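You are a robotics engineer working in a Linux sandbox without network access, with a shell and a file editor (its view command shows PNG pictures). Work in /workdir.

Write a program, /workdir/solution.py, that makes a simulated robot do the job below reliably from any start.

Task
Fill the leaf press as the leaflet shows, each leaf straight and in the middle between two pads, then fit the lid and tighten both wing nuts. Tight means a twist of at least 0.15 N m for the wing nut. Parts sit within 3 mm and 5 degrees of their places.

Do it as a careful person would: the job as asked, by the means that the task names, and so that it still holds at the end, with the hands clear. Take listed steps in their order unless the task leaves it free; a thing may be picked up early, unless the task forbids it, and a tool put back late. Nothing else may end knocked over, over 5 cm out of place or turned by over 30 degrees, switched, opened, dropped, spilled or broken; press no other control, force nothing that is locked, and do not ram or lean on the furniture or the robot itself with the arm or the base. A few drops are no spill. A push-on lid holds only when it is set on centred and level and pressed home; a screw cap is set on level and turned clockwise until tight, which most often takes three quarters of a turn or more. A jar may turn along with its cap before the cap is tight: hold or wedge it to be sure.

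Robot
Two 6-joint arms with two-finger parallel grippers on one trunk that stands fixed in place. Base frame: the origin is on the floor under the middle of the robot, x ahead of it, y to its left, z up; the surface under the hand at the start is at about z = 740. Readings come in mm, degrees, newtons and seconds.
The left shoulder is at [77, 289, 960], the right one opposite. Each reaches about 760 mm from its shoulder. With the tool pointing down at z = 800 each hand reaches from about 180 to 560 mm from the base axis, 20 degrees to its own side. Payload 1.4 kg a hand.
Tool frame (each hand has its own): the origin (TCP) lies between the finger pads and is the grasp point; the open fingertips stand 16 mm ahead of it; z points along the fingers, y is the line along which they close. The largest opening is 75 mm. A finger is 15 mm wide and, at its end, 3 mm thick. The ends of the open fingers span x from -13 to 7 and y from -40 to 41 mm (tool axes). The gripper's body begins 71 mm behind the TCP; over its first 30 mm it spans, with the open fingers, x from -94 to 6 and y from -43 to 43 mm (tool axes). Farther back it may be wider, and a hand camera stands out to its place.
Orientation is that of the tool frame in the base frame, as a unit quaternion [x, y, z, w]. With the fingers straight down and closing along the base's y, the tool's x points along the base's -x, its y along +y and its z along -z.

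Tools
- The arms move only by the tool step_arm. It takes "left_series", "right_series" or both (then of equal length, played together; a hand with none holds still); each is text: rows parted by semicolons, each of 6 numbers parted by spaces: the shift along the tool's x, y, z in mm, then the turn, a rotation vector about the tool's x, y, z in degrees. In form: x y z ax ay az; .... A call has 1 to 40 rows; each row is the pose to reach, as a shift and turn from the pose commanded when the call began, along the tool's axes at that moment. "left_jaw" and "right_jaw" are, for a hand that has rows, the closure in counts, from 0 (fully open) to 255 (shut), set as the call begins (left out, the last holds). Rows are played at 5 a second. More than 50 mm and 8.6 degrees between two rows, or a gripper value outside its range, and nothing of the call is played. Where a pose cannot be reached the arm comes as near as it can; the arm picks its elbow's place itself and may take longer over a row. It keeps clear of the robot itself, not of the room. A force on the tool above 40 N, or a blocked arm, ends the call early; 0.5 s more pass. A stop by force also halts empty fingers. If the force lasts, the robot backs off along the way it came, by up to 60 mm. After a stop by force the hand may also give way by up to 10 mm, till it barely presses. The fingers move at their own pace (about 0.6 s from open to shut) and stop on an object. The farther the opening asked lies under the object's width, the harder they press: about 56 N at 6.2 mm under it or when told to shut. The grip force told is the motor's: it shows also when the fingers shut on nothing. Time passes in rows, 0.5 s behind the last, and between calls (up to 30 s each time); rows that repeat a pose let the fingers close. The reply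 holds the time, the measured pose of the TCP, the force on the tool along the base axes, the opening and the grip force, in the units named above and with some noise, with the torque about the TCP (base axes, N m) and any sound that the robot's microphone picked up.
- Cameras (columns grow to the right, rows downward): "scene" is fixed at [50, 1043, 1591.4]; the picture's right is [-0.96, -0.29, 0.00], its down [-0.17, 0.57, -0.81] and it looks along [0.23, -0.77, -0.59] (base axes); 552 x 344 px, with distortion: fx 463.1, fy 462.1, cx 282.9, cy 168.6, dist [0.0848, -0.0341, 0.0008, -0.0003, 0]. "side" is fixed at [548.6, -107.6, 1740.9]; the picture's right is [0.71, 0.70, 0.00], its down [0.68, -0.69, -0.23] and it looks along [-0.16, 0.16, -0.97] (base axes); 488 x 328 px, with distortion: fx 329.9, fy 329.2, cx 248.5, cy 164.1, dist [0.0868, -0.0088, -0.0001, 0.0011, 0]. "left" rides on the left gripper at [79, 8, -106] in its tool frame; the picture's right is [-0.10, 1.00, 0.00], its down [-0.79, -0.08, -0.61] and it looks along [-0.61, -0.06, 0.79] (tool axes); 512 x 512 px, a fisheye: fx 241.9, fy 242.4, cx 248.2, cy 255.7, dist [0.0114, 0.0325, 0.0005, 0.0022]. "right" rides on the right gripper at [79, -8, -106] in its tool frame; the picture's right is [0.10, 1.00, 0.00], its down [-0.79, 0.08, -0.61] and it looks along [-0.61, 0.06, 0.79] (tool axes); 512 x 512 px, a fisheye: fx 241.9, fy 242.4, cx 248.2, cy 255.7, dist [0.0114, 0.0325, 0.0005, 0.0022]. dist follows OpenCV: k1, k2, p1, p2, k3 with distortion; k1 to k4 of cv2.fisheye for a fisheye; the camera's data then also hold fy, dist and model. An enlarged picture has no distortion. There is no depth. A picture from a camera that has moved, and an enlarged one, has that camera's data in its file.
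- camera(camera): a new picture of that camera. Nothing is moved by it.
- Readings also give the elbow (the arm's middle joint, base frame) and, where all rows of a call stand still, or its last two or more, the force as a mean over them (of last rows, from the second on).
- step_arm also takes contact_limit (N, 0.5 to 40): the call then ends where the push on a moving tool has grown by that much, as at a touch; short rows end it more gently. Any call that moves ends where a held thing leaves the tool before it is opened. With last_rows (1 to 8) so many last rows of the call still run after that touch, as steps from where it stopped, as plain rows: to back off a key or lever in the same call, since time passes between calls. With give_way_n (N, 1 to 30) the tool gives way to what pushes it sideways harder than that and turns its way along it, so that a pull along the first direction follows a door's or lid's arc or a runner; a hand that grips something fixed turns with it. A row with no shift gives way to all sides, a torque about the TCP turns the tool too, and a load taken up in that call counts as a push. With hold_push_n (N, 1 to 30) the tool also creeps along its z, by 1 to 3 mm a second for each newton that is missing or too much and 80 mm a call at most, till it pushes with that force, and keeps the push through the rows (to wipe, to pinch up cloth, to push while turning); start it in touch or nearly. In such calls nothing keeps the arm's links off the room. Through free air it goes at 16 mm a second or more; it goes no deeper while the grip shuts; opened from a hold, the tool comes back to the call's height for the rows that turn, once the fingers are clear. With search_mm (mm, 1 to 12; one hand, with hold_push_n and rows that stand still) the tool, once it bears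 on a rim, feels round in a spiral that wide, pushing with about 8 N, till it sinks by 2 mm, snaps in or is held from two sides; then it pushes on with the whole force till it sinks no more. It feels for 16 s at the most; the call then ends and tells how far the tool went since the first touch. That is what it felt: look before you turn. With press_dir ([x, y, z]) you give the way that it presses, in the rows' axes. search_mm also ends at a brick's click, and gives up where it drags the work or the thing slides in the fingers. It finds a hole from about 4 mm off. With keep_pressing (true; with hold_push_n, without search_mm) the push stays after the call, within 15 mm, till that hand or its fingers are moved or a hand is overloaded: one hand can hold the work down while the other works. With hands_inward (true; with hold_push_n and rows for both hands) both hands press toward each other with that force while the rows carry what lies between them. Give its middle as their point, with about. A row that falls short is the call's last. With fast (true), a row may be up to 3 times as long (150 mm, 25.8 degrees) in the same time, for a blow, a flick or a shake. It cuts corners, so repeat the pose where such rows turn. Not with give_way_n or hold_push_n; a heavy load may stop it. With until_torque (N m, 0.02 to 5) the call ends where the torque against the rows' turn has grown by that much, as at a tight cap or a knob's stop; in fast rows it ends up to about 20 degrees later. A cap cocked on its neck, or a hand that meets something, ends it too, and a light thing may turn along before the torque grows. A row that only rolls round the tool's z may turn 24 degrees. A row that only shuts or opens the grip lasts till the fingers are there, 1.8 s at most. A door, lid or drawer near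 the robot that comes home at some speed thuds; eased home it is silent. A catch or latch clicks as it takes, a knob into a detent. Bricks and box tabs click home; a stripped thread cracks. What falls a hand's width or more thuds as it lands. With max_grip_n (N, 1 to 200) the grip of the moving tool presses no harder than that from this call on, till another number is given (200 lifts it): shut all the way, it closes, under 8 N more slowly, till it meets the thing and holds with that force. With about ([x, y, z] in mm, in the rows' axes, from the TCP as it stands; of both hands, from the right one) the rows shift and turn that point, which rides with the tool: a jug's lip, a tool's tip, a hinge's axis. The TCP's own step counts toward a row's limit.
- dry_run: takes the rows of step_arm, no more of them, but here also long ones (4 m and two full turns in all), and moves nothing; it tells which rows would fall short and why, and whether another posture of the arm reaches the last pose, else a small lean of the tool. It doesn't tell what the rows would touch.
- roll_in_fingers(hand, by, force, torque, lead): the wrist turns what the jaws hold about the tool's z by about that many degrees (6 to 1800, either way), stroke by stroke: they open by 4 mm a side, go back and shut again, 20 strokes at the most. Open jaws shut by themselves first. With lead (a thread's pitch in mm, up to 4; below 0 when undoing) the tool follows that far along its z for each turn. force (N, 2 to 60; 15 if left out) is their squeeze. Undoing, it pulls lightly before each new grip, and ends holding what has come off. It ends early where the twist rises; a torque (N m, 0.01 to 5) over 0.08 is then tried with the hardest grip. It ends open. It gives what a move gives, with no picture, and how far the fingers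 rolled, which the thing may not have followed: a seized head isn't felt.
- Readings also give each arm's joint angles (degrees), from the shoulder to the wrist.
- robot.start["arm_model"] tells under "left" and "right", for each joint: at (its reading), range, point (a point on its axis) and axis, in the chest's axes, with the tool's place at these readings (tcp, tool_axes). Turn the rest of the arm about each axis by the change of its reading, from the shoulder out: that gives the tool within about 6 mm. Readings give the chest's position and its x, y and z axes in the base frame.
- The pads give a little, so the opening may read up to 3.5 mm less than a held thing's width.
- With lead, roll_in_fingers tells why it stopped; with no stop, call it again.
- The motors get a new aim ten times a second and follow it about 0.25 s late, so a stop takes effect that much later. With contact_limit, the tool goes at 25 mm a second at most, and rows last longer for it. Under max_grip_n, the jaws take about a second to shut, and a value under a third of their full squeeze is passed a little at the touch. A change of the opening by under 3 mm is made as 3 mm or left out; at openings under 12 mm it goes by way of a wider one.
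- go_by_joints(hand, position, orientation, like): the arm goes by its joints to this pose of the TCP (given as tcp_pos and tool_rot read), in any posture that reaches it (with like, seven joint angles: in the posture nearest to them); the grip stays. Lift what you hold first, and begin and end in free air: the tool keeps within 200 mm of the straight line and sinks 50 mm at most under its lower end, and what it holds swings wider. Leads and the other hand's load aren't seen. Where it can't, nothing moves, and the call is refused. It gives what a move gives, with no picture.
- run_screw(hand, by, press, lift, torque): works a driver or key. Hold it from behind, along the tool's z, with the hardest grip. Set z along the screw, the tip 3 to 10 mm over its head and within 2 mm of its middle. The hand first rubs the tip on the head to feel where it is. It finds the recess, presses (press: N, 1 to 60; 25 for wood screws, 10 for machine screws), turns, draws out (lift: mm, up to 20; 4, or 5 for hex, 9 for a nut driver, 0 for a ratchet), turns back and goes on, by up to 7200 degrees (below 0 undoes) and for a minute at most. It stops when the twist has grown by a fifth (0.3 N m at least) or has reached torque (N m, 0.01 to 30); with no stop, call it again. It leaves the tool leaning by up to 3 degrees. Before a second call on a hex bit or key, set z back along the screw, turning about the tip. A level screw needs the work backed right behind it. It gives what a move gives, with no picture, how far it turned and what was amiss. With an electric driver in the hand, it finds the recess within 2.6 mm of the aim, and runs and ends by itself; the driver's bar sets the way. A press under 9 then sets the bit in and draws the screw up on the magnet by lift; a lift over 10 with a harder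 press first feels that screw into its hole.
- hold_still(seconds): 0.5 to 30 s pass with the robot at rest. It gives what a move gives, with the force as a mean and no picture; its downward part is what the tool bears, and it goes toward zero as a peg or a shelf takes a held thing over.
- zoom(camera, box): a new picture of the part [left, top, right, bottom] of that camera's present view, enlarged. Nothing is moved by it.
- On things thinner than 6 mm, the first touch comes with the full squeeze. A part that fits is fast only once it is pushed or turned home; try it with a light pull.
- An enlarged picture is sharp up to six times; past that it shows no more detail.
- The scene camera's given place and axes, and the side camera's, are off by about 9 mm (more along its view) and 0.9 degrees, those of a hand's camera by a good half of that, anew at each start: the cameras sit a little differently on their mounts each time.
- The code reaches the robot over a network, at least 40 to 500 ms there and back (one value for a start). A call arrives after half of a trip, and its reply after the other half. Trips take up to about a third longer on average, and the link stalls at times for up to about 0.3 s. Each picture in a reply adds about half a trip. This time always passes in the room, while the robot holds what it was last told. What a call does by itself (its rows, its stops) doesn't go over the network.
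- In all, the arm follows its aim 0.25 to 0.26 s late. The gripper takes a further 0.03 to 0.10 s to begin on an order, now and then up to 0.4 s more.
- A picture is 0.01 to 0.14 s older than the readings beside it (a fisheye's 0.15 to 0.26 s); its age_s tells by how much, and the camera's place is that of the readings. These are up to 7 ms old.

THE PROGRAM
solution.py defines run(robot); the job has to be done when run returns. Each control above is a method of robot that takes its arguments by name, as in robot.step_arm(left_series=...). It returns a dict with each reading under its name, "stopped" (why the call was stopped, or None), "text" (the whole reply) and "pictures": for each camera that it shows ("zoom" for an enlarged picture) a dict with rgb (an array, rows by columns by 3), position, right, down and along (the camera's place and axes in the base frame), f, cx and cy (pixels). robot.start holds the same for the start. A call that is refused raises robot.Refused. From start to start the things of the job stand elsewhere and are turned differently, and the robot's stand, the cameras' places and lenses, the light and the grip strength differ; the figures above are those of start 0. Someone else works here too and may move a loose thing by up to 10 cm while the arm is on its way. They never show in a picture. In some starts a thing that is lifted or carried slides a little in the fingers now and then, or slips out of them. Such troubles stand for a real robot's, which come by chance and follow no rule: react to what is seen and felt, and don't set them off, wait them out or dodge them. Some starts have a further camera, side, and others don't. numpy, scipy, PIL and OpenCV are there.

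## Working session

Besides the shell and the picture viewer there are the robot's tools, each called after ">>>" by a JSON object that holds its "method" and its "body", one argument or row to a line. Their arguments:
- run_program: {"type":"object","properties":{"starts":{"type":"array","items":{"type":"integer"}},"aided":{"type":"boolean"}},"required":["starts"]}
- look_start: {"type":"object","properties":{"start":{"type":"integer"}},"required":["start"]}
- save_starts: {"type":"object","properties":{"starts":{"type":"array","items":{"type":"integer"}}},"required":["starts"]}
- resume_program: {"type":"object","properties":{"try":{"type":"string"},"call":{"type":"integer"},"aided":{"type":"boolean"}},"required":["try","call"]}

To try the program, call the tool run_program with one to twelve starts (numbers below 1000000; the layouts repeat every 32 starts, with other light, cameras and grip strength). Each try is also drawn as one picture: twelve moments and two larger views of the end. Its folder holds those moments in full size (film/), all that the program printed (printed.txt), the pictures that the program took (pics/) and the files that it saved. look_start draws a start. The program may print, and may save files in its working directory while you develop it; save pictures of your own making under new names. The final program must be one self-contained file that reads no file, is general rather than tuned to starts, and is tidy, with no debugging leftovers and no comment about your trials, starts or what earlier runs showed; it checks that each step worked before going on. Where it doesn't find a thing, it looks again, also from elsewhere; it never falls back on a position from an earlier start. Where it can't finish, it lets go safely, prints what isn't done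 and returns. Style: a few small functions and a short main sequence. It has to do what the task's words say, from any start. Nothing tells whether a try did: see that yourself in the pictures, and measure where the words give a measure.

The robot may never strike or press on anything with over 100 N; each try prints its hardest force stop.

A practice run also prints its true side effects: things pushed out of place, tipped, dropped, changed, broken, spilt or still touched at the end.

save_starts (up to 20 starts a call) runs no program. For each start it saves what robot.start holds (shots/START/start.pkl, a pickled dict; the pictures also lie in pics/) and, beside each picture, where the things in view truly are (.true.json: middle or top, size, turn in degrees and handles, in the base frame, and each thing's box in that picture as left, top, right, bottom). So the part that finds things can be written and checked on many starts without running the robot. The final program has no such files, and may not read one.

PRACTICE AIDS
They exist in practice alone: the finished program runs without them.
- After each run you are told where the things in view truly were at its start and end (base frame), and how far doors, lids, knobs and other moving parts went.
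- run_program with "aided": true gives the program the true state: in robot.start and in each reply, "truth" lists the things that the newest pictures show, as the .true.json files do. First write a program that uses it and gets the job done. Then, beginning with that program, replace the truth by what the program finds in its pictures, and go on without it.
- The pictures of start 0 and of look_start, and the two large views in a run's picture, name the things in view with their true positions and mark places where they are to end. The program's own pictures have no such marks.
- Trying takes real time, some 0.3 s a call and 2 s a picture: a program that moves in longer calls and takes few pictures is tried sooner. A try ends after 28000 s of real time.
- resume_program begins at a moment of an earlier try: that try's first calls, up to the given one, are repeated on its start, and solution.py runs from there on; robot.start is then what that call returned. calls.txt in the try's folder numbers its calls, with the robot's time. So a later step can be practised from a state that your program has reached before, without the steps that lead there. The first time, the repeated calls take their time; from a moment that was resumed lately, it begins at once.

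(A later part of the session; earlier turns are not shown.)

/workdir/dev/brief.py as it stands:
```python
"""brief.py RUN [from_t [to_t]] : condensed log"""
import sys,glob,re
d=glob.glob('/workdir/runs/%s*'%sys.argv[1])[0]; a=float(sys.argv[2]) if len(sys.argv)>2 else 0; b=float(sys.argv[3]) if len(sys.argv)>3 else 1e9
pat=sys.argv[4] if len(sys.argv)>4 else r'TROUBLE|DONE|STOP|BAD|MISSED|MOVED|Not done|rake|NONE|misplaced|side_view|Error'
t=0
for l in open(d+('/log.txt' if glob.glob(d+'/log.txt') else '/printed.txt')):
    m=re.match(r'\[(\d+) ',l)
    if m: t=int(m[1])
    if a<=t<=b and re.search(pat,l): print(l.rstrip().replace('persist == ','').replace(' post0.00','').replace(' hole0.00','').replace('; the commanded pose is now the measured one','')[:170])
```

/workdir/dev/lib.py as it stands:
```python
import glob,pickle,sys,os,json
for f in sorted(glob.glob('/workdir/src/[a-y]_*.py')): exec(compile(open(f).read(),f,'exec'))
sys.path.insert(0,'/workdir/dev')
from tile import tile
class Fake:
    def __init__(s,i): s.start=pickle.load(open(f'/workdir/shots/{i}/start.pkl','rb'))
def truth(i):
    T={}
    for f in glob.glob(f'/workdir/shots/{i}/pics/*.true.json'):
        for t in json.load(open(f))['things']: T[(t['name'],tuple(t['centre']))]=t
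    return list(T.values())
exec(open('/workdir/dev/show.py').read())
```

View /workdir/view/t.png

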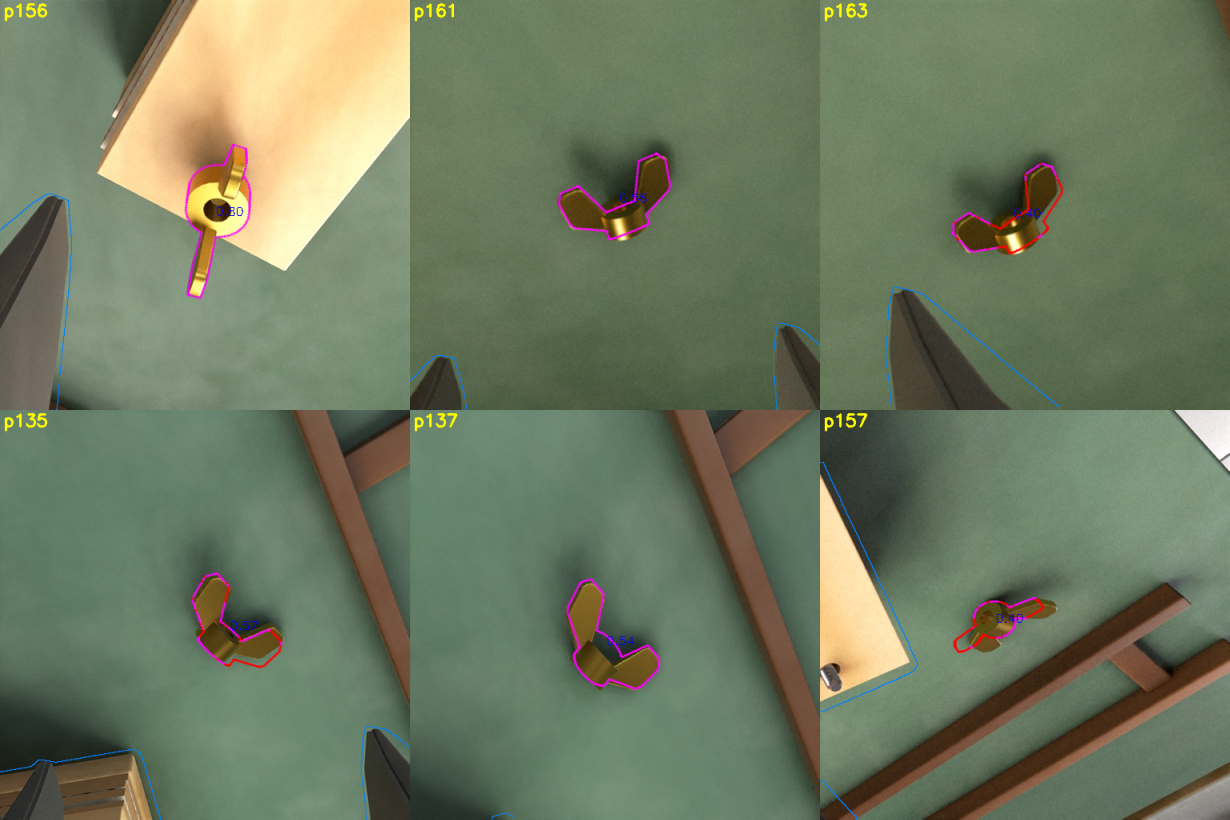

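```bash
cd /workdir; python dev/brief.py 039_start66 560 1150 '.' | grep -v 'None$' | cut -c1-150 | head -90
```

```text
[562 p99] sight_press left (378.0 -23.4 742.5 y107.0 t0.0) top(377.2 -24.5 743.2 y106.7 t0.4) s0.99 bolts 0.92 tip0.81 off[-0.6  1.1  0.6 -0.2]
[562 p99] side_view_error [ 0.1  1.5 -0.5 -0.5]
[565 p100] measure_load [-0.    0.01  0.09 -0.03 -0.05 -0.  ] w55.6 s0.94 r0.12 hole0.96
[580 p101] measure_load [ 0.05 -0.   -0.04  0.17  0.05  0.01] w55.6 s0.96 r0.10 hole0.71
[585 p102] sight_press left (377.2 -23.9 742.2 y106.5 t0.0) top(376.3 -23.8 743.8 y106.4 t0.2) s0.99 bolts 0.97 tip1.00 off[ 0.4  0.8  1.5 -0. ]
[585 p102] misplaced pad OK [  0.37   0.86 -29.9    0.09  -0.2   -0.01] s0.99 r0.07
[585 p102] DONE add_layer pad call 293 cpu 28
[594 p104] sight right lid (534.0 -262.0 748.0 y78.0 t0.0) -> (534.0 -261.3 751.9 y76.2 t0.0) s1.00 r0.05 hole1.00
[594 p104] plan_move lid (534.0 -261.3 751.9 y76.2 t0.0) right at0 tilt0 -> (377.2 -23.9 778.2 y106.5 t0.0)
[602 p105] sight_press right (375.7 -23.1 742.3 y106.8 t0.0) top(374.7 -23.2 743.2 y106.7 t0.3) s0.99 bolts 1.00 tip1.00 off[ 0.3  1.   0.7 -0.1]
[607 p106] sight right lid (534.0 -261.3 751.9 y76.2 t0.0) -> (534.4 -264.1 750.8 y76.1 t0.0) s1.00 r0.06 hole1.00
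[616 p106] pick lid w55.4
[617 p107] measure_load [-0.7   0.23  0.67 -0.19  0.43 -0.18] w55.4 s1.00 r0.06 hole1.00
[623 p108] sight_press right (375.0 -21.7 742.4 y106.8 t0.0) top(373.9 -21.9 744.1 y106.9 t0.5) s0.99 bolts 0.97 tip0.91 off[0.1 1.1 1.2 0.1]
[623 p108] side_view_error [-1.5 -0.2 -0.1 -0.1]
[625 p109] measure_load [-0.02  0.02 -0.   -0.02  0.02 -0.01] w55.4 s0.93 r0.15 hole0.79
[641 p110] measure_load [-0.   -0.01  0.01  0.01  0.01  0.  ] w55.4 s1.00 r0.06 hole1.00
[645 p111] sight_press right (375.4 -22.8 742.2 y106.3 t0.0) top(376.8 -24.3 744.8 y106.7 t0.5) s1.00 bolts 0.80 tip0.89 off[-1.8 -0.9  2.4  0.4]
[645 p111] misplaced lid OK [-1.3  -0.96  0.97  0.08  0.06  0.39] s1.00 r0.04 hole0.12
[645 p111] DONE add_layer lid call 324 cpu 30
[654 p117] sight_nut left [543.13 -39.1 ] -> (541.8 -35.8 742.7 y109.6 t1.7)
[670 p118] sight_nut right [541.94 -36.05] -> (547.0 -40.0 738.0 y109.4 t0.7)
[683 p118] grip_nut right rel-90 tilt20 w37.6
[704 p119] sight_nut left [440.24 102.25] -> (443.2 98.3 741.8 y135.7 t1.8)
[707 p120] sight_nut left [443.49  98.18] -> (442.1 97.7 741.3 y135.9 t1.0)
[720 p120] grip_nut left rel-180 tilt0 w13.9
[720 p121] measure_load [-0.52  0.19 -0.45  0.91 -0.08 -0.21] w13.9 s1.00 r0.12
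[728 p122] sight_press left (377.3 -25.3 741.0 y106.7 t0.0) top(374.6 -23.2 743.4 y106.5 t1.4) s0.98 bolts 0.90 tip0.84 off[ 2.1  1.6  4.3 -0.2]
[728 p123] measure_load [0.03 0.01 0.12 0.18 0.06 0.1 ] w13.9 s0.99 r0.14
[738 p123] land left from 822.7 got 818.9 lateral [ 1.1 -0.1] F[-1.4  2.1  0. ]
[751 p123] land left from 822.4 got 818.9 lateral [ 0.5 -0.7] F[-1.8  0.4 -0.1]
[764 p123] land left from 822.3 got 818.7 lateral [ 0.6 -1.1] F[-0.5  1.  -1.4]
[778 p123] land left from 822.4 got 818.6 lateral [ 0.7 -1.3] F[-0.8  0.4  0. ]
[788 p123] land left from 822.3 got 818.4 lateral [ 0.3 -0.6] F[-0.9  0.2 -0.2]
[802 p123] land left from 822.4 got 818.8 lateral [-0.4 -0.2] F[ 1.8 -0.5  0.2]
[813 p123] land left from 822.3 got 818.5 lateral [ 0.6 -0.6] F[-0.4  0.4 -0.6]
[826 p123] land left from 822.4 got 818.9 lateral [0.3 0. ] F[-1.1  2.2 -0.7]
[840 p123] land left from 822.4 got 818.6 lateral [0.1 0.2] F[-1.3  0.5 -0.5]
[840 p123] seat_nut left at [ 2.2  0.4 -3.8]
[846 p123] turn_about left -184 yaw-133 F[ 0.6 -0.2  2.5] M[0.02 0.02 0.02] w13.9
[851 p124] sight_press left (377.3 -23.7 742.0 y106.4 t0.0) top(377.3 -23.5 744.3 y106.4 t0.2) s1.00 bolts 0.00 tip0.00 off[ 0.2 -0.1  2.3 -0. ]
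[851 p125] TROUBLE in sight_upright_nut : a wing nut is not on its bolt
[856 p126] sight_press left (380.0 -27.8 742.0 y105.6 t0.0) top(376.2 -23.8 744.1 y106.7 t1.4) s0.99 bolts 0.62 tip0.63 off[4.1 1.2 1.3 0. ]
[856 p127] TROUBLE in sight_upright_nut : a wing nut is not on its bolt
[860 p128] sight_press left (378.1 -24.1 742.0 y106.3 t0.0) top(376.7 -24.4 744.0 y106.6 t1.0) s0.99 bolts 0.40 tip0.94 off[ 0.4  1.2  2.4 -0. ]
[860 p129] TROUBLE in sight_upright_nut : a wing nut is not on its bolt
[860 p129] TROUBLE in check_nut : a wing nut did not stay on its bolt
[860 p129] Trying again, because a wing nut did not stay on its bolt.
[869 p136] sight_nut left [552.02  34.88] -> (547.1 29.6 750.6 y125.4 t114.9)
[884 p137] sight_nut left [554.54  34.84] -> (548.7 29.7 747.4 y125.8 t116.2)
[899 p137] grip_nut left rel-180 tilt35 w7.6
[930 p147] sight_nut left [422.96 166.38] -> (426.6 158.5 748.4 y-161.5 t114.2)
[935 p148] grip_nut left rel90 tilt47 MOVED
[960 p159] sight_nut left [423.07 165.82] -> (426.3 158.0 747.9 y-161.6 t114.4)
[966 p160] grip_nut left rel90 tilt47 MOVED
[991 p171] sight_nut left [423.68 167.04] -> (426.9 159.1 748.0 y-161.7 t114.6)
[996 p172] grip_nut left rel-180 tilt0 MOVED
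[1020 p183] sight_nut left [422.89 166.22] -> (426.4 158.3 748.2 y-161.6 t114.3)
[1026 p184] grip_nut left rel-180 tilt0 MOVED
[1050 p195] sight_nut left [423.28 166.02] -> (426.9 158.0 747.3 y-161.6 t114.3)
[1057 p196] grip_nut left rel90 tilt0 MOVED
[1082 p207] sight_nut left [423.56 166.73] -> (426.9 158.5 747.4 y-161.6 t114.4)
[1088 p208] grip_nut left rel90 tilt0 MOVED
[1112 p219] sight_nut left [422.92 166.14] -> (426.4 158.2 747.8 y-161.5 t114.2)
[1118 p220] grip_nut left rel-180 tilt20 MOVED
[1142 p231] sight_nut left [422.85 165.9 ] -> (426.6 158.1 748.3 y-161.2 t114.3)
[1147 p232] grip_nut left rel-180 tilt20 MOVED
[1147 p232] TROUBLE in fetch_nut : no wing nut can be taken by its hub
[1147 p232] Trying again, because no wing nut can be taken by its hub.
```

```bash
cd /workdir; python dev/brief.py 039_start81 0 235 '.' | cut -c1-150 | head -60
```

```text
[6 p1] find_fingers left [-1.78  3.18  4.07  0.32  0.02 -0.51] 0.99
[8 p2] find_fingers left [-1.75  3.15  4.12  0.31  0.02 -0.51] 0.97
[8 p2] DONE align_camera  call 5 cpu 1
[16 p3] find_fingers right [-5.69 -3.78  6.19 -0.31 -0.04  0.07] 0.99
[18 p4] find_fingers right [-5.68 -3.79  6.24 -0.37 -0.06  0.06] 0.99
[18 p4] DONE align_camera  call 10 cpu 1
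[25 p6] sight_press left MISSED top(613.1 -61.7 750.7 y123.8 t8.4) s0.70 post0.06
[25 p7] sight_press left (496.4 169.8 742.0 y5.8 t0.0) top(495.2 168.8 741.2 y5.8 t0.3) s0.97 post0.94
[25 p7] DONE find_press  call 15 cpu 3
[29 p8] sight_press left (490.7 174.0 741.9 y7.3 t0.0) top(493.0 175.5 740.5 y5.5 t0.5) s0.94 post0.86
[32 p9] sight_press left (489.8 173.0 742.1 y8.1 t0.0) top(491.1 172.5 742.3 y7.5 t0.1) s0.90 post0.75
[37 p10] sight_press left (489.0 174.2 741.9 y9.5 t0.0) top(490.9 174.3 742.1 y8.6 t0.7) s0.94 post0.92
[40 p11] sight_press left (487.4 174.1 741.8 y9.4 t0.0) top(488.6 175.3 741.6 y9.5 t0.2) s0.94 post0.89
[49 p12] sight_press right MISSED top(483.6 166.4 734.6 y8.7 t2.7) s0.13 post0.13
[59 p14] sight_press left (487.0 174.6 741.8 y9.5 t0.0) top(486.7 174.4 741.6 y9.3 t0.3) s0.98 post0.97
[69 p15] sight_press right MISSED top(488.3 181.5 730.2 y15.9 t4.3) s0.23 post0.22
[80 p17] sight_press left (487.8 174.9 742.0 y9.6 t0.0) top(487.8 174.8 742.1 y9.6 t0.1) s0.98 post0.97
[90 p18] sight_press right MISSED top(486.4 211.4 744.0 y7.0 t2.6) s0.40 post0.08
[100 p20] sight_press left (487.9 175.4 741.9 y9.8 t0.0) top(488.0 175.3 741.8 y9.8 t0.1) s0.98 post0.96
[109 p21] sight_press right MISSED top(493.9 187.1 748.1 y10.4 t4.9) s0.19 post0.52
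[119 p23] sight_press left (487.5 175.4 742.0 y9.8 t0.0) top(487.5 175.2 742.1 y9.8 t0.2) s0.97 post0.95
[119 p23] DONE calibrate  call 55 cpu 9
[141 p30] DONE survey  call 70 cpu 9
[170 p38] sight_press left (487.9 174.7 742.1 y9.7 t0.0) top(487.8 174.8 742.3 y9.8 t0.2) s0.95 post0.92
[170 p38] plan_move press base (487.9 174.7 742.1 y9.7 t0.0) right at-21 tilt45 -> (390.0 40.0 742.0 y90.0 t0.0)
[182 p39] sight_press right MISSED top(487.7 202.7 746.1 y6.1 t5.3) s0.47 post0.57
[182 p39] pick press base MOVED
[182 p39] TROUBLE in place_press : the press has been moved
[182 p39] Trying again, because the press has been moved.
[217 p47] sight_press left (488.0 174.4 742.1 y9.7 t0.0) top(488.2 174.4 742.2 y9.8 t0.2) s0.96 post0.96
[217 p47] plan_move press base (488.0 174.4 742.1 y9.7 t0.0) right at-21 tilt45 -> (390.0 40.0 742.0 y90.0 t0.0)
[229 p48] sight_press right MISSED top(490.5 188.5 749.5 y22.7 t6.6) s0.33 post0.32
[229 p48] pick press base MOVED
[229 p48] TROUBLE in place_press : the press has been moved
[229 p48] Trying again, because the press has been moved.
```

```bash
cd /workdir; python dev/fits.py 039_start81 12 15 18 39; cp view/t.png view/a.png;  python dev/fits.py 039_start66 122 123 125 127 147 148; cp view/t.png view/b.png
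```

```text
(no output)
```

View /workdir/view/a.png

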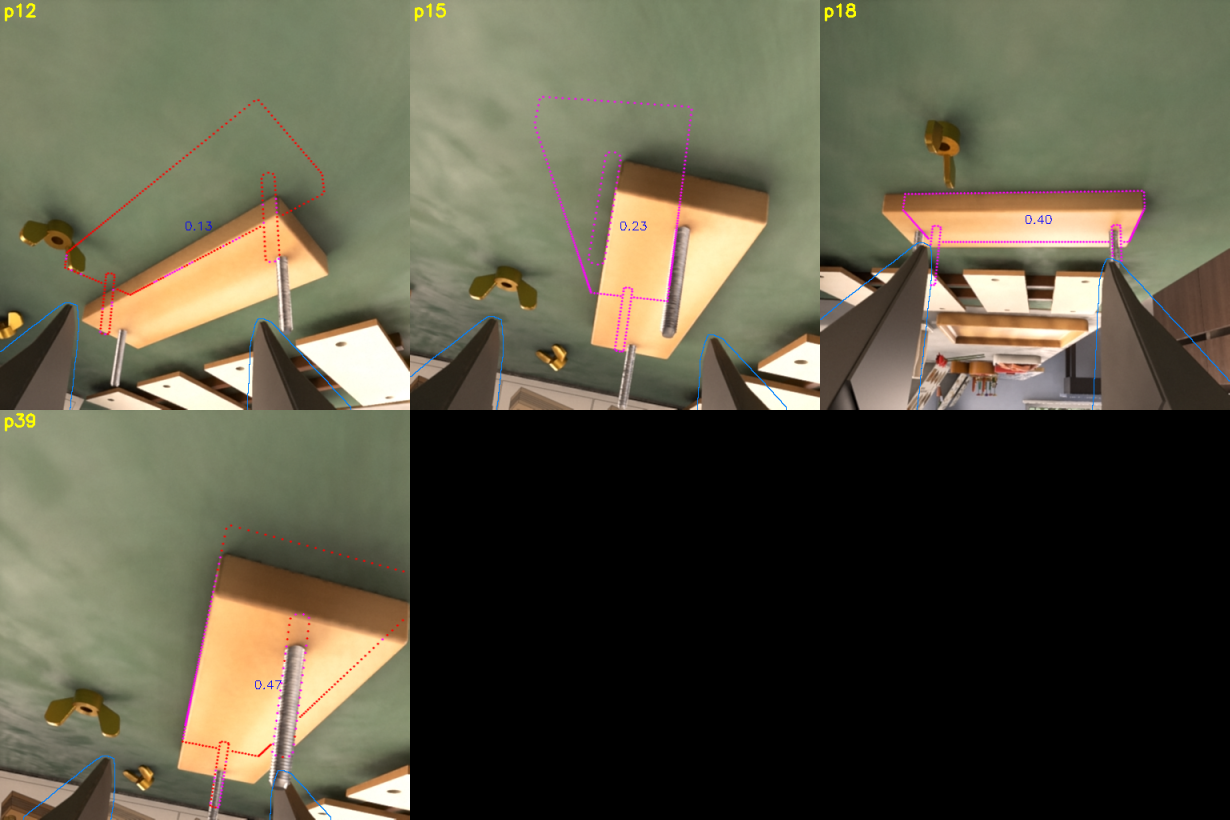

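View /workdir/view/b.png

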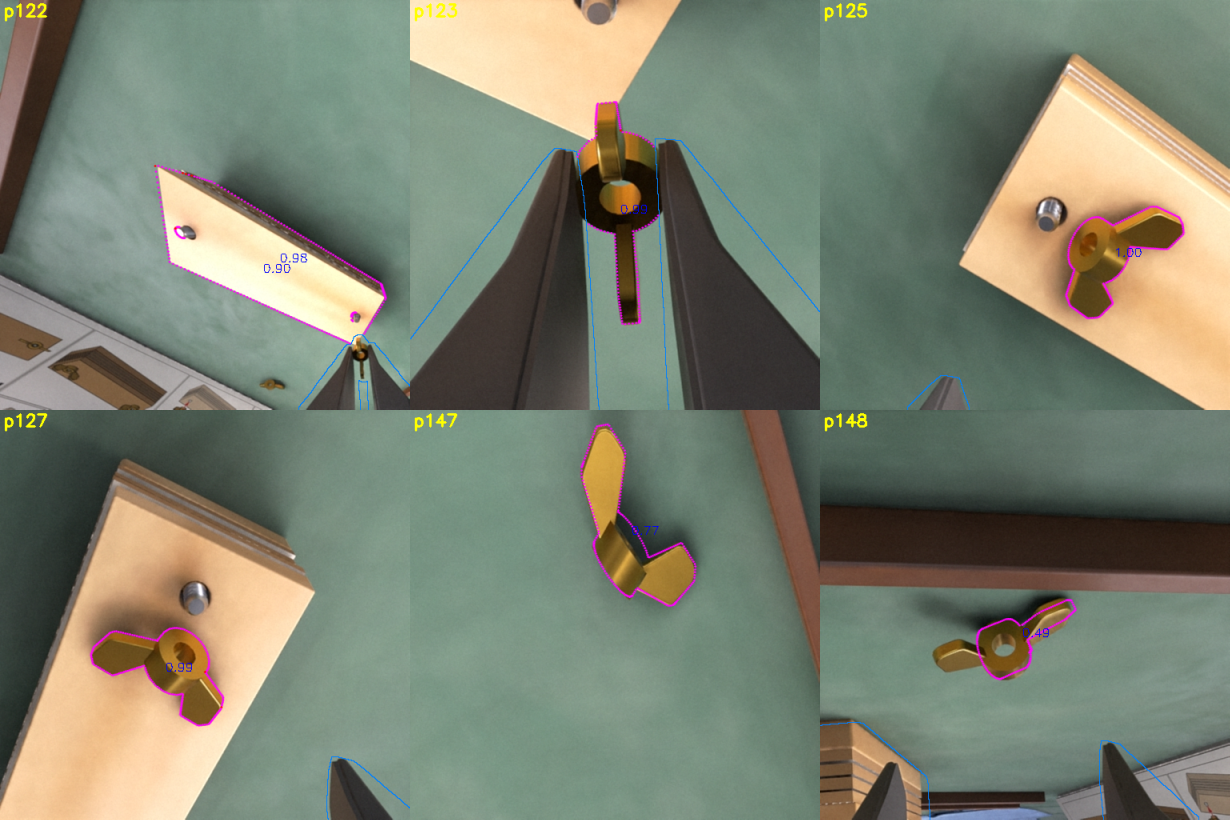

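```bash
cd /workdir; python dev/brief.py 039_start60 180 830 '.' | cut -c1-165 | head -120
```

```text
[186 p38] pick press base w55.8
[198 p39] sight_press left (370.9 51.0 742.3 y100.6 t0.0) top(371.3 50.8 743.1 y100.6 t0.4) s0.94 post0.87
[198 p39] DONE place_press  call 104 cpu 11
[200 p40] sight_press left (370.4 51.6 742.2 y100.5 t0.0) top(370.7 51.3 742.5 y100.6 t0.3) s0.89 post0.73
[203 p41] sight_press left (371.1 51.5 742.4 y100.5 t0.0) top(370.9 51.6 742.6 y100.5 t0.3) s0.96 post0.99
[208 p42] sight_press left (371.6 51.2 742.2 y100.8 t0.0) top(370.6 52.2 742.4 y100.7 t0.2) s0.95 post0.89
[211 p43] sight_press left (372.6 50.8 742.2 y100.5 t0.0) top(372.2 50.9 742.3 y100.7 t0.3) s0.91 post0.79
[216 p44] sight_press left (372.7 50.5 741.6 y100.6 t0.0) top(372.1 50.1 741.4 y100.6 t0.4) s0.94 post0.91
[219 p45] sight_press left (371.8 50.6 742.2 y100.6 t0.0) top(371.1 51.5 741.9 y100.8 t0.6) s0.90 post0.79
[228 p46] sight_press right MISSED top(376.5 29.2 724.1 y101.9 t3.8) s0.51 post0.17
[236 p48] sight_press left (373.6 51.9 741.7 y100.4 t0.0) top(373.3 51.9 741.4 y100.4 t0.4) s0.96 post0.90
[245 p49] sight_press right MISSED top(372.5 33.8 734.5 y101.3 t5.6) s0.67 post0.44
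[254 p51] sight_press left (374.1 51.5 742.0 y100.5 t0.0) top(374.2 51.4 741.8 y100.4 t0.4) s0.99 post1.00
[264 p52] sight_press right MISSED top(369.7 34.7 721.3 y101.8 t5.3) s0.59 post0.16
[272 p54] sight_press left (373.8 51.9 742.0 y100.6 t0.0) top(373.8 51.8 741.9 y100.5 t0.3) s0.97 post0.94
[282 p55] sight_press right MISSED top(375.9 34.6 732.9 y101.4 t5.2) s0.53 post0.17
[291 p57] sight_press left (373.6 52.0 742.0 y100.5 t0.0) top(373.6 51.9 741.8 y100.5 t0.2) s0.99 post1.00
[300 p58] sight_press right MISSED top(378.2 25.2 722.7 y101.8 t7.5) s0.60 post0.49
[309 p60] sight_press left (373.8 51.4 742.1 y100.5 t0.0) top(373.9 51.3 742.1 y100.5 t0.3) s0.95 post0.87
[317 p61] sight_press right MISSED top(351.8 36.9 752.6 y98.7 t3.5) s0.10 post0.11
[326 p63] sight_press left (373.9 51.9 742.0 y100.6 t0.0) top(373.9 51.8 741.9 y100.6 t0.2) s0.98 post0.97
[326 p63] DONE calibrate  call 161 cpu 20
[334 p65] sight right lid (352.0 26.0 748.0 y102.0 t0.0) -> None s0.88 r0.17 hole0.08
[334 p66] sight right lid (544.0 -104.0 748.0 y96.0 t0.0) -> (566.5 -95.7 722.4 y90.6 t9.3) s0.95 r0.10 hole0.96
[341 p67] DONE free_the_leaves  call 170 cpu 22
[347 p69] sight left pad (404.0 396.0 748.0 y90.0 t0.0) -> (402.4 395.4 753.5 y90.9 t0.0) s0.97 r0.07 hole0.96
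[347 p69] plan_move pad (402.4 395.4 753.5 y90.9 t0.0) left at0 tilt0 -> (373.9 51.9 754.0 y100.6 t0.0)
[355 p70] sight_press left (371.6 50.3 741.9 y100.7 t0.0) top(371.7 50.1 741.7 y100.7 t0.3) s0.95 post0.99
[360 p71] sight left pad (402.4 395.4 753.5 y90.9 t0.0) -> (401.5 394.9 752.5 y91.1 t0.0) s0.95 r0.12 hole0.96
[369 p71] pick pad w55.8
[370 p72] measure_load [ 0.76  1.32  0.92  0.7  -0.72  0.14] w55.8 s0.96 r0.08 hole0.83
[376 p73] sight_press left (371.9 51.6 742.4 y100.9 t0.0) top(371.8 51.8 742.6 y100.9 t0.1) s0.90 post0.73
[376 p73] side_view_error [-1.2  0.6 -0.5 -0.2]
[378 p74] measure_load [-0.06  0.02 -0.02  0.03  0.01 -0.01] w55.8 s0.97 r0.09 hole0.92
[392 p75] measure_load [-0.02  0.01  0.07 -0.11  0.02  0.  ] w55.8 s0.94 r0.12 hole0.75
[398 p76] sight_press left (371.8 49.9 742.7 y100.6 t0.0) top(371.5 49.7 744.7 y100.3 t0.1) s0.98 bolts 0.89 tip0.97 off[-0.3  0.3  1.6 -0.2]
[398 p76] misplaced pad OK [-0.51  0.31  1.83  0.21 -0.29 -0.24] s0.95 r0.09
[398 p76] DONE add_layer pad call 200 cpu 24
[406 p78] sight right red leaf (398.0 -108.0 748.0 y90.0 t0.0) -> (397.6 -95.3 747.1 y-89.6 t8.4) s0.97 r0.16
[406 p78] plan_move red leaf (397.6 -95.3 747.1 y-89.6 t8.4) right at9 tilt-10 -> (371.8 49.9 759.2 y-79.4 t0.0)
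[411 p79] sight right red leaf (397.6 -95.3 747.1 y-89.6 t8.4) -> None s0.19 r0.83
[411 p79] pick red leaf MOVED
[416 p80] sight right red leaf (397.6 -95.3 747.1 y-89.6 t8.4) -> (407.4 -92.4 747.7 y-89.7 t7.8) s0.95 r0.18
[416 p80] plan_move red leaf (407.4 -92.4 747.7 y-89.7 t7.8) right at11 tilt-20 -> (371.8 49.9 759.2 y-79.4 t0.0)
[420 p81] sight right red leaf (407.4 -92.4 747.7 y-89.7 t7.8) -> (412.2 -86.2 744.6 y-89.2 t9.3) s0.96 r0.15
[431 p81] pick red leaf w37.1
[432 p82] measure_load [-5.59  0.01  2.34 -1.57 -8.77 -1.8 ] w36.7 s0.85 r0.25
[436 p83] sight_press right MISSED top(374.7 46.1 724.9 y102.9 t3.0) s0.78
[440 p84] sight_press right MISSED top(375.3 51.8 716.4 y103.8 t7.6) s0.66
[449 p86] sight_press left (374.4 54.4 742.3 y101.7 t0.0) top(374.8 54.0 744.9 y101.8 t0.4) s0.99 bolts 0.93 tip1.00 off[-0.5 -0.3  2.3  0.1]
[459 p87] sight_press right MISSED top(380.3 37.7 742.1 y103.0 t7.8) s0.98
[469 p89] sight_press left (374.3 54.2 742.3 y101.7 t0.0) top(374.7 53.8 744.8 y101.8 t0.4) s0.99 bolts 0.93 tip1.00 off[-0.3 -0.3  2.5  0.1]
[478 p90] sight_press right MISSED top(370.1 56.5 715.9 y104.2 t7.5) s0.61
[487 p92] sight_press left (374.0 54.5 742.1 y101.7 t0.0) top(374.3 54.2 744.6 y101.9 t0.4) s0.99 bolts 0.96 tip0.97 off[-0.3 -0.3  2.6  0.1]
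[497 p93] sight_press right MISSED top(379.8 31.9 741.5 y102.4 t5.8) s0.82 bolts 0.13 tip0.24 off[-1.4 -0.9 -1.8 -0.1]
[506 p95] sight_press left (373.7 54.1 742.3 y101.5 t0.0) top(374.1 53.8 744.9 y101.7 t0.4) s0.99 bolts 0.93 tip0.95 off[-0.3 -0.3  2.5  0.1]
[506 p95] TROUBLE in look_past_load : the press cannot be measured
[506 p95] Trying again, because the press cannot be measured.
[530 p96] sight right red leaf (413.6 -98.0 752.0 y-92.6 t0.0) -> None s0.19 r0.85
[530 p98] sight right red leaf (396.0 -96.0 748.0 y90.0 t0.0) -> (395.9 -84.3 753.7 y-91.6 t7.1) s0.97 r0.18
[530 p98] plan_move red leaf (395.9 -84.3 753.7 y-91.6 t7.1) right at11 tilt-20 -> (373.7 54.1 758.8 y-78.5 t0.0)
[537 p99] sight right red leaf (395.9 -84.3 753.7 y-91.6 t7.1) -> (402.0 -79.0 746.2 y-91.1 t8.7) s0.97 r0.16
[548 p99] pick red leaf w38.6
[549 p100] measure_load [-1.15 -1.27  3.92 -1.58  0.42 -0.89] w38.6 s0.96 r0.17
[553 p101] sight_press right MISSED top(375.9 43.3 729.0 y102.9 t2.6) s0.82
[556 p102] sight_press right MISSED top(377.8 44.5 721.6 y104.1 t7.1) s0.70
[566 p104] sight_press left (374.0 54.0 742.3 y101.5 t0.0) top(374.5 53.7 744.7 y101.7 t0.4) s0.99 bolts 0.94 tip0.97 off[-0.4 -0.4  2.4  0.2]
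[575 p105] sight_press right MISSED top(375.4 48.3 717.7 y103.6 t6.7) s0.66
[585 p107] sight_press left (374.1 54.9 742.2 y101.7 t0.0) top(374.5 54.6 744.7 y101.8 t0.5) s0.99 bolts 0.98 tip1.00 off[-0.4 -0.3  2.4  0.1]
[598 p107] travel right off [-0.4 -3.  -7.5] q[ 42.  61.  49.  59.  74. -59.]
[598 p108] sight_press right MISSED top(381.5 36.5 743.1 y103.0 t6.2) s0.99
[608 p110] sight_press left (373.9 54.6 742.2 y101.6 t0.0) top(374.3 54.3 744.8 y101.8 t0.5) s1.00 bolts 0.96 tip1.00 off[-0.3 -0.3  2.6  0.2]
[617 p111] sight_press right MISSED top(377.0 44.9 723.6 y103.5 t5.0) s0.71
[627 p113] sight_press left (373.9 54.6 742.2 y101.7 t0.0) top(374.3 54.3 744.7 y101.8 t0.5) s0.99 bolts 0.91 tip1.00 off[-0.3 -0.4  2.4  0.1]
[627 p113] TROUBLE in look_past_load : the press cannot be measured
[627 p113] Trying again, because the press cannot be measured.
[651 p114] sight right red leaf (401.5 -91.1 752.0 y-94.6 t0.0) -> None s0.19 r0.85
[651 p116] sight right red leaf (386.0 -96.0 748.0 y90.0 t0.0) -> (384.8 -85.9 754.1 y-92.3 t7.3) s0.94 r0.19
[651 p116] plan_move red leaf (384.8 -85.9 754.1 y-92.3 t7.3) right at9 tilt-10 -> (373.9 54.6 758.7 y-78.3 t0.0)
[657 p117] sight right red leaf (384.8 -85.9 754.1 y-92.3 t7.3) -> (392.5 -82.7 748.6 y-92.1 t8.3) s0.97 r0.15
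[668 p117] pick red leaf w37.8
[670 p118] measure_load [-3.13 -0.6   2.67 -1.21  0.11  0.88] w37.8 s0.96 r0.15
[673 p119] sight_press right MISSED top(377.8 42.1 733.2 y102.8 t2.3) s0.84 bolts 0.00 tip0.00 off[-0.7 -0.  -8.8  0. ]
[676 p120] sight_press right MISSED top(381.8 40.5 724.7 y103.5 t6.1) s0.76
[686 p122] sight_press left (374.0 54.1 742.3 y101.6 t0.0) top(374.5 53.7 744.8 y101.8 t0.4) s0.98 bolts 0.96 tip1.00 off[-0.4 -0.4  2.5  0.2]
[695 p123] sight_press right MISSED top(378.3 43.8 721.8 y103.5 t6.3) s0.73
[705 p125] sight_press left (373.6 54.4 742.4 y101.7 t0.0) top(374.1 54.0 744.8 y101.9 t0.4) s0.99 bolts 0.93 tip0.97 off[-0.5 -0.4  2.3  0.2]
[714 p126] sight_press right MISSED top(379.4 41.9 726.2 y103.1 t4.5) s0.75
[724 p128] sight_press left (374.6 54.6 742.4 y101.8 t0.0) top(375.2 54.1 744.7 y101.9 t0.4) s0.99 bolts 0.96 tip0.97 off[-0.4 -0.4  2.2  0.2]
[733 p129] sight_press right MISSED top(384.0 45.1 746.5 y102.1 t2.6) s0.69
[744 p131] sight_press left (374.2 55.0 742.1 y101.8 t0.0) top(374.6 54.6 744.4 y102.0 t0.5) s0.99 bolts 0.92 tip1.00 off[-0.3 -0.4  2.4  0.2]
[744 p131] TROUBLE in look_past_load : the press cannot be measured
[744 p131] Trying again, because the press cannot be measured.
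[768 p132] sight right red leaf (393.9 -92.7 752.0 y-93.9 t0.0) -> None s0.19 r0.82
[768 p134] sight right red leaf (380.0 -96.0 748.0 y90.0 t0.0) -> (378.1 -84.8 754.4 y-91.5 t7.2) s0.97 r0.17
[768 p134] plan_move red leaf (378.1 -84.8 754.4 y-91.5 t7.2) right at11 tilt-20 -> (374.2 55.0 758.6 y-78.2 t0.0)
[775 p135] sight right red leaf (378.1 -84.8 754.4 y-91.5 t7.2) -> (384.1 -79.1 746.3 y-91.0 t8.7) s0.94 r0.17
[786 p135] pick red leaf w35.9
[788 p135] note right STOP stopped in row 3 (right hand): the held thing left the tool
[788 p135] TROUBLE in fetch : the right arm was stopped: stopped in row 3 (right hand): the held thing left the tool
[788 p135] Trying again, because the right arm was stopped: stopped in row 3 (right hand): the held thing left the tool.
[803 p136] sight right red leaf (385.5 -91.3 752.0 y-94.0 t0.0) -> None s0.34 r0.70
[803 p138] sight right red leaf (374.0 -96.0 748.0 y90.0 t0.0) -> (372.5 -84.1 753.3 y-92.1 t7.0) s0.93 r0.20
[803 p138] plan_move red leaf (372.5 -84.1 753.3 y-92.1 t7.0) right at11 tilt-20 -> (374.2 55.0 758.6 y-78.2 t0.0)
[810 p139] sight right red leaf (372.5 -84.1 753.3 y-92.1 t7.0) -> (378.2 -77.7 745.8 y-91.8 t8.9) s0.99 r0.14
[822 p139] TROUBLE in pick : the red leaf is not between the fingers
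[822 p139] Not done, because the red leaf is not between the fingers.
```

```bash
cd /workdir; python dev/brief.py 039_start63 330 660 '.' | cut -c1-165 | head -100
```

```text
[333 p66] DONE free_the_leaves  call 166 cpu 24
[336 p68] sight left pad (366.0 350.0 748.0 y96.0 t0.0) -> (365.9 351.4 752.5 y94.0 t0.0) s0.98 r0.08 hole1.00
[336 p68] plan_move pad (365.9 351.4 752.5 y94.0 t0.0) left at0 tilt0 -> (302.2 121.3 754.1 y79.4 t0.0)
[343 p69] sight_press left (299.7 120.2 741.6 y79.4 t0.0) top(299.8 119.6 741.3 y79.4 t0.6) s0.94 post0.95
[347 p70] sight left pad (365.9 351.4 752.5 y94.0 t0.0) -> (364.4 348.9 752.3 y93.7 t0.0) s0.97 r0.09 hole0.96
[355 p70] pick pad w55.6
[356 p71] measure_load [ 2.04 -1.54  1.89  0.58 -0.47  0.13] w55.6 s0.94 r0.11 hole0.88
[360 p72] sight_press left (300.0 121.7 742.2 y79.3 t0.0) top(300.0 121.5 742.4 y79.4 t0.3) s0.97 post0.95
[360 p72] side_view_error [-1.5  0.  -0.5  0.1]
[362 p73] measure_load [ 0.06  0.02 -0.05  0.11 -0.05 -0.01] w55.6 s0.90 r0.15 hole0.88
[373 p73] note left STOP stopped in row 6 (left hand): the held thing left the tool
[373 p73] TROUBLE in thread_on : the left arm was stopped: stopped in row 6 (left hand): the held thing left the tool
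[373 p73] Trying again, because the left arm was stopped: stopped in row 6 (left hand): the held thing left the tool.
[389 p74] sight left pad (364.5 345.9 752.0 y-86.2 t0.0) -> None s0.00 r1.00
[389 p76] sight left pad (416.0 364.0 792.0 y90.0 t0.0) -> (431.9 363.1 775.4 y93.6 t7.5) s0.84 r0.21 hole0.36
[389 p76] plan_move pad (431.9 363.1 775.4 y93.6 t7.5) left at0 tilt0 -> (300.0 121.7 754.2 y79.3 t0.0)
[398 p77] sight_press left (300.8 120.1 745.8 y79.3 t0.0) top(300.8 120.4 748.1 y79.1 t1.6) s0.78 post0.56
[403 p78] sight left pad (431.9 363.1 775.4 y93.6 t7.5) -> (449.3 356.3 752.4 y94.0 t0.0) s0.96 r0.10 hole0.96
[411 p78] pick pad w55.6
[413 p79] measure_load [ 0.22 -1.46  1.37  0.65 -0.39  0.25] w55.6 s0.97 r0.08 hole0.92
[417 p80] sight_press left MISSED top(302.7 119.6 750.4 y80.1 t1.9) s0.71 post0.32
[425 p83] sight_press left MISSED top(575.6 -24.6 752.1 y86.6 t0.5) s0.77 post0.08
[428 p85] sight_press left MISSED top(573.0 -22.5 744.6 y86.2 t0.7) s0.72 post0.05
[428 p86] sight_press left MISSED top(716.3 65.0 748.2 y90.0 t5.6) s0.15 post0.13
[432 p88] sight_press left MISSED top(574.2 -21.2 746.4 y86.5 t0.8) s0.76 post0.05
[439 p90] sight_press right MISSED top(580.1 11.1 764.8 y89.3 t4.1) s0.70 post0.10
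[442 p92] sight_press right MISSED top(583.8 2.7 764.2 y89.8 t3.9) s0.70 post0.08
[446 p94] sight_press right MISSED top(582.6 1.5 768.4 y88.8 t4.1) s0.73 post0.07
[452 p96] sight_press left MISSED top(547.5 367.0 737.8 y94.9 t4.5) s0.65 post0.07
[452 p97] sight_press left (302.9 120.7 746.9 y79.2 t0.0) top(303.0 120.8 749.0 y79.1 t1.2) s0.83 post0.63
[458 p98] sight_press left MISSED top(298.5 119.7 747.0 y77.7 t2.7) s0.69 post0.53
[467 p101] sight_press left MISSED top(575.3 -24.3 750.9 y86.8 t0.6) s0.74 post0.11
[471 p103] sight_press left MISSED top(573.3 -22.0 744.0 y86.3 t0.7) s0.71 post0.01
[471 p104] sight_press left MISSED top(729.9 59.6 737.4 y86.5 t1.5) s0.29 post0.18
[474 p106] sight_press left MISSED top(574.8 -21.1 747.1 y86.6 t0.6) s0.76 post0.05
[481 p108] sight_press right MISSED top(578.5 10.9 764.2 y89.4 t3.8) s0.70 post0.09
[486 p110] sight_press right MISSED top(584.3 2.4 764.1 y89.8 t4.0) s0.70 post0.08
[486 p111] sight_press right MISSED top(735.3 415.7 736.7 y60.1 t2.8) s0.18 post0.22
[490 p113] sight_press right MISSED top(581.7 1.5 767.7 y88.7 t3.9) s0.74 post0.05
[496 p115] sight_press left MISSED top(547.9 367.5 737.9 y95.1 t4.5) s0.64 post0.05
[496 p116] sight_press left (303.6 121.0 746.8 y79.3 t0.0) top(303.9 121.1 749.2 y79.1 t1.1) s0.78 post0.49
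[502 p117] sight_press left MISSED top(304.9 118.1 755.2 y79.5 t0.5) s0.79 post0.46
[510 p120] sight_press left MISSED top(575.7 -23.1 751.9 y86.7 t0.3) s0.77 post0.10
[514 p122] sight_press left MISSED top(573.9 -21.1 742.9 y86.4 t0.8) s0.71 post0.01
[514 p123] sight_press left MISSED top(718.3 52.5 745.8 y88.8 t7.3) s0.24 post0.03
[517 p125] sight_press left MISSED top(575.8 -21.4 744.5 y87.0 t1.2) s0.76 post0.05
[526 p127] sight_press right MISSED top(578.2 10.6 763.2 y89.3 t3.8) s0.70 post0.10
[529 p129] sight_press right MISSED top(584.4 2.5 764.5 y89.8 t4.0) s0.70 post0.08
[534 p131] sight_press right MISSED top(581.7 1.1 767.7 y88.8 t3.9) s0.74 post0.05
[540 p133] sight_press left MISSED top(547.6 367.6 738.0 y95.2 t4.4) s0.63 post0.01
[540 p134] sight_press left (303.0 120.7 746.3 y79.4 t0.0) top(303.4 120.7 748.5 y79.2 t1.1) s0.81 post0.58
[546 p135] sight_press left MISSED top(299.9 119.5 743.3 y79.5 t1.1) s0.83 post0.46
[552 p135] note left STOP stopped in row 14 (left hand): the held thing left the tool
[552 p135] TROUBLE in travel : the left arm was stopped: stopped in row 14 (left hand): the held thing left the tool
[552 p135] Trying again, because the left arm was stopped: stopped in row 14 (left hand): the held thing left the tool.
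[568 p136] sight left pad (450.2 356.0 752.0 y-86.3 t0.0) -> None s0.00 r1.00
[568 p138] sight left pad (504.0 374.0 792.0 y90.0 t0.0) -> None s0.85 r0.19 hole0.12
[568 p139] sight left pad (516.0 368.0 775.0 y96.0 t0.0) -> (531.0 365.5 756.6 y94.4 t0.0) s0.94 r0.12 hole0.50
[568 p139] plan_move pad (531.0 365.5 756.6 y94.4 t0.0) left at0 tilt0 -> (303.0 120.7 758.3 y79.4 t0.0)
[578 p140] sight_press left MISSED top(300.6 119.7 747.3 y79.5 t1.6) s0.61 post0.64
[584 p142] sight_press left MISSED top(574.8 -23.1 752.0 y86.4 t0.4) s0.68 post0.09
[586 p144] sight_press left MISSED top(575.5 -21.8 751.8 y86.7 t0.1) s0.70 post0.09
[590 p146] sight_press left MISSED top(575.1 -20.8 743.1 y86.5 t0.8) s0.71 post0.01
[590 p147] sight_press left MISSED top(724.5 16.2 741.4 y148.6 t5.3) s0.35 post0.15
[594 p149] sight_press left MISSED top(575.5 -20.6 746.0 y86.9 t0.8) s0.76 post0.05
[601 p151] sight_press right MISSED top(578.3 10.3 762.9 y89.4 t3.8) s0.69 post0.08
[604 p153] sight_press right MISSED top(584.1 3.1 764.6 y89.8 t4.1) s0.69 post0.06
[608 p155] sight_press right MISSED top(581.2 1.8 767.5 y88.9 t3.9) s0.74 post0.05
[614 p157] sight_press left MISSED top(545.6 368.7 737.4 y95.4 t4.5) s0.65 post0.06
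[614 p158] sight_press left MISSED top(302.7 120.9 748.9 y79.3 t1.0) s0.67 post0.57
[614 p159] sight_press left MISSED top(575.0 -22.5 751.7 y86.5 t0.5) s0.68 post0.06
[614 p160] sight_press left MISSED top(732.8 25.1 742.1 y162.8 t6.2) s0.36 post0.08
[614 p161] sight_press left MISSED top(344.5 109.1 746.8 y-1.7 t8.8) s0.66 post0.13
[620 p163] sight_press left MISSED top(575.7 -21.5 751.9 y86.8 t0.1) s0.69 post0.05
[620 p164] sight_press left MISSED top(540.2 368.4 740.7 y94.9 t3.1) s0.64 post0.08
[620 p165] sight_press left MISSED top(695.8 94.8 742.0 y88.0 t1.1) s0.38 post0.11
[620 p166] sight_press left MISSED top(345.0 107.7 744.1 y-1.7 t10.5) s0.72 post0.10
[620 p167] sight_press left MISSED top(710.8 384.7 740.9 y84.9 t2.4) s0.27 post0.11
[627 p169] sight_press left MISSED top(280.8 345.7 745.5 y94.3 t1.2) s0.71 post0.10
[627 p170] sight_press left MISSED top(301.0 130.3 751.2 y80.1 t1.2) s0.60 post0.63
[627 p171] sight_press left MISSED top(574.2 -20.9 743.4 y86.6 t0.9) s0.71 post0.03
[627 p172] sight_press left MISSED top(537.2 365.2 743.6 y94.1 t7.3) s0.59 post0.03
[627 p173] sight_press left MISSED top(343.0 107.7 742.4 y-1.0 t13.4) s0.60 post0.09
[632 p175] sight_press left MISSED top(542.8 362.4 733.4 y94.5 t1.3) s0.62 post0.09
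[632 p176] sight_press left MISSED top(575.2 -20.8 745.7 y86.8 t0.8) s0.75 post0.05
[632 p177] sight_press left MISSED top(691.4 76.8 739.7 y88.1 t2.1) s0.32 post0.10
[640 p179] sight_press right MISSED top(299.8 136.1 757.8 y82.5 t1.9) s0.60 post0.74
[640 p180] sight_press right MISSED top(578.4 10.3 764.2 y89.3 t3.9) s0.70 post0.09
[640 p181] sight_press right MISSED top(731.0 153.1 733.6 y89.1 t3.9) s0.43 post0.16
[640 p182] sight_press right MISSED top(345.6 119.9 741.4 y31.4 t2.4) s0.15 post0.38
[640 p183] sight_press right MISSED top(265.4 409.2 768.5 y96.7 t1.5) s0.43 post0.11
[646 p185] sight_press right MISSED top(532.4 420.6 758.3 y97.0 t3.9) s0.64 post0.05
[646 p186] sight_press right MISSED top(583.8 2.9 764.9 y89.8 t3.9) s0.70 post0.09
[646 p187] sight_press right MISSED top(347.8 143.6 738.2 y1.0 t7.3) s0.64 post0.05
[646 p188] sight_press right MISSED top(725.4 304.0 743.7 y87.7 t2.9) s0.48 post0.08
[646 p189] sight_press right MISSED top(742.9 86.2 749.1 y3.2 t0.7) s0.39
[652 p191] sight_press right MISSED top(582.7 4.6 766.4 y88.1 t4.4) s0.67 post0.05
[652 p192] sight_press right MISSED top(346.2 112.5 741.1 y32.1 t2.3) s0.17 post0.36
[652 p192] TROUBLE in fetch : the press is not to be seen
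[652 p192] Trying again, because the press is not to be seen.
```

```bash
cd /workdir; python dev/fits.py 039_start63 77 80 140 161; cp view/t.png view/a.png;  python dev/fits.py 039_start60 46 49 52 61 87 90; cp view/t.png view/b.png; grep -h "left the tool" runs/039_start63/log.txt | head -3 | cut -c1-400; for r in 54 55 56 57 58 59 60 62 63 66 81 83; do echo $r $(awk '/DONE calibrate/{n++} n<2' runs/039_start$r/log.txt | grep sight_press | awk '{print $4, ($5=="MISSED")?"M":"ok"}' | sort | uniq -c | tr '\n' ' '); done
```

```text
[373 p73] note left STOP stopped in row 6 (left hand): the held thing left the tool; the commanded pose is now the measured one
[373 p73] TROUBLE in thread_on : the left arm was stopped: stopped in row 6 (left hand): the held thing left the tool; the commanded pose is now the measured one
[373 p73] Trying again, because the left arm was stopped: stopped in row 6 (left hand): the held thing left the tool; the commanded pose is now the measured one.
54 12 left ok 12 right ok
55 13 left ok 1 right M 11 right ok
56 12 left ok 12 right ok
57 11 left ok 10 right ok
58 14 left ok 10 right ok
59 17 left ok 3 right M 7 right ok
60 24 left ok 10 right M
62 11 left ok 10 right ok
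63 24 left ok 10 right M
66 11 left ok 10 right ok
81 1 left M 14 left ok 9 right M
83 1 left M 15 left ok 1 right M 9 right ok
```

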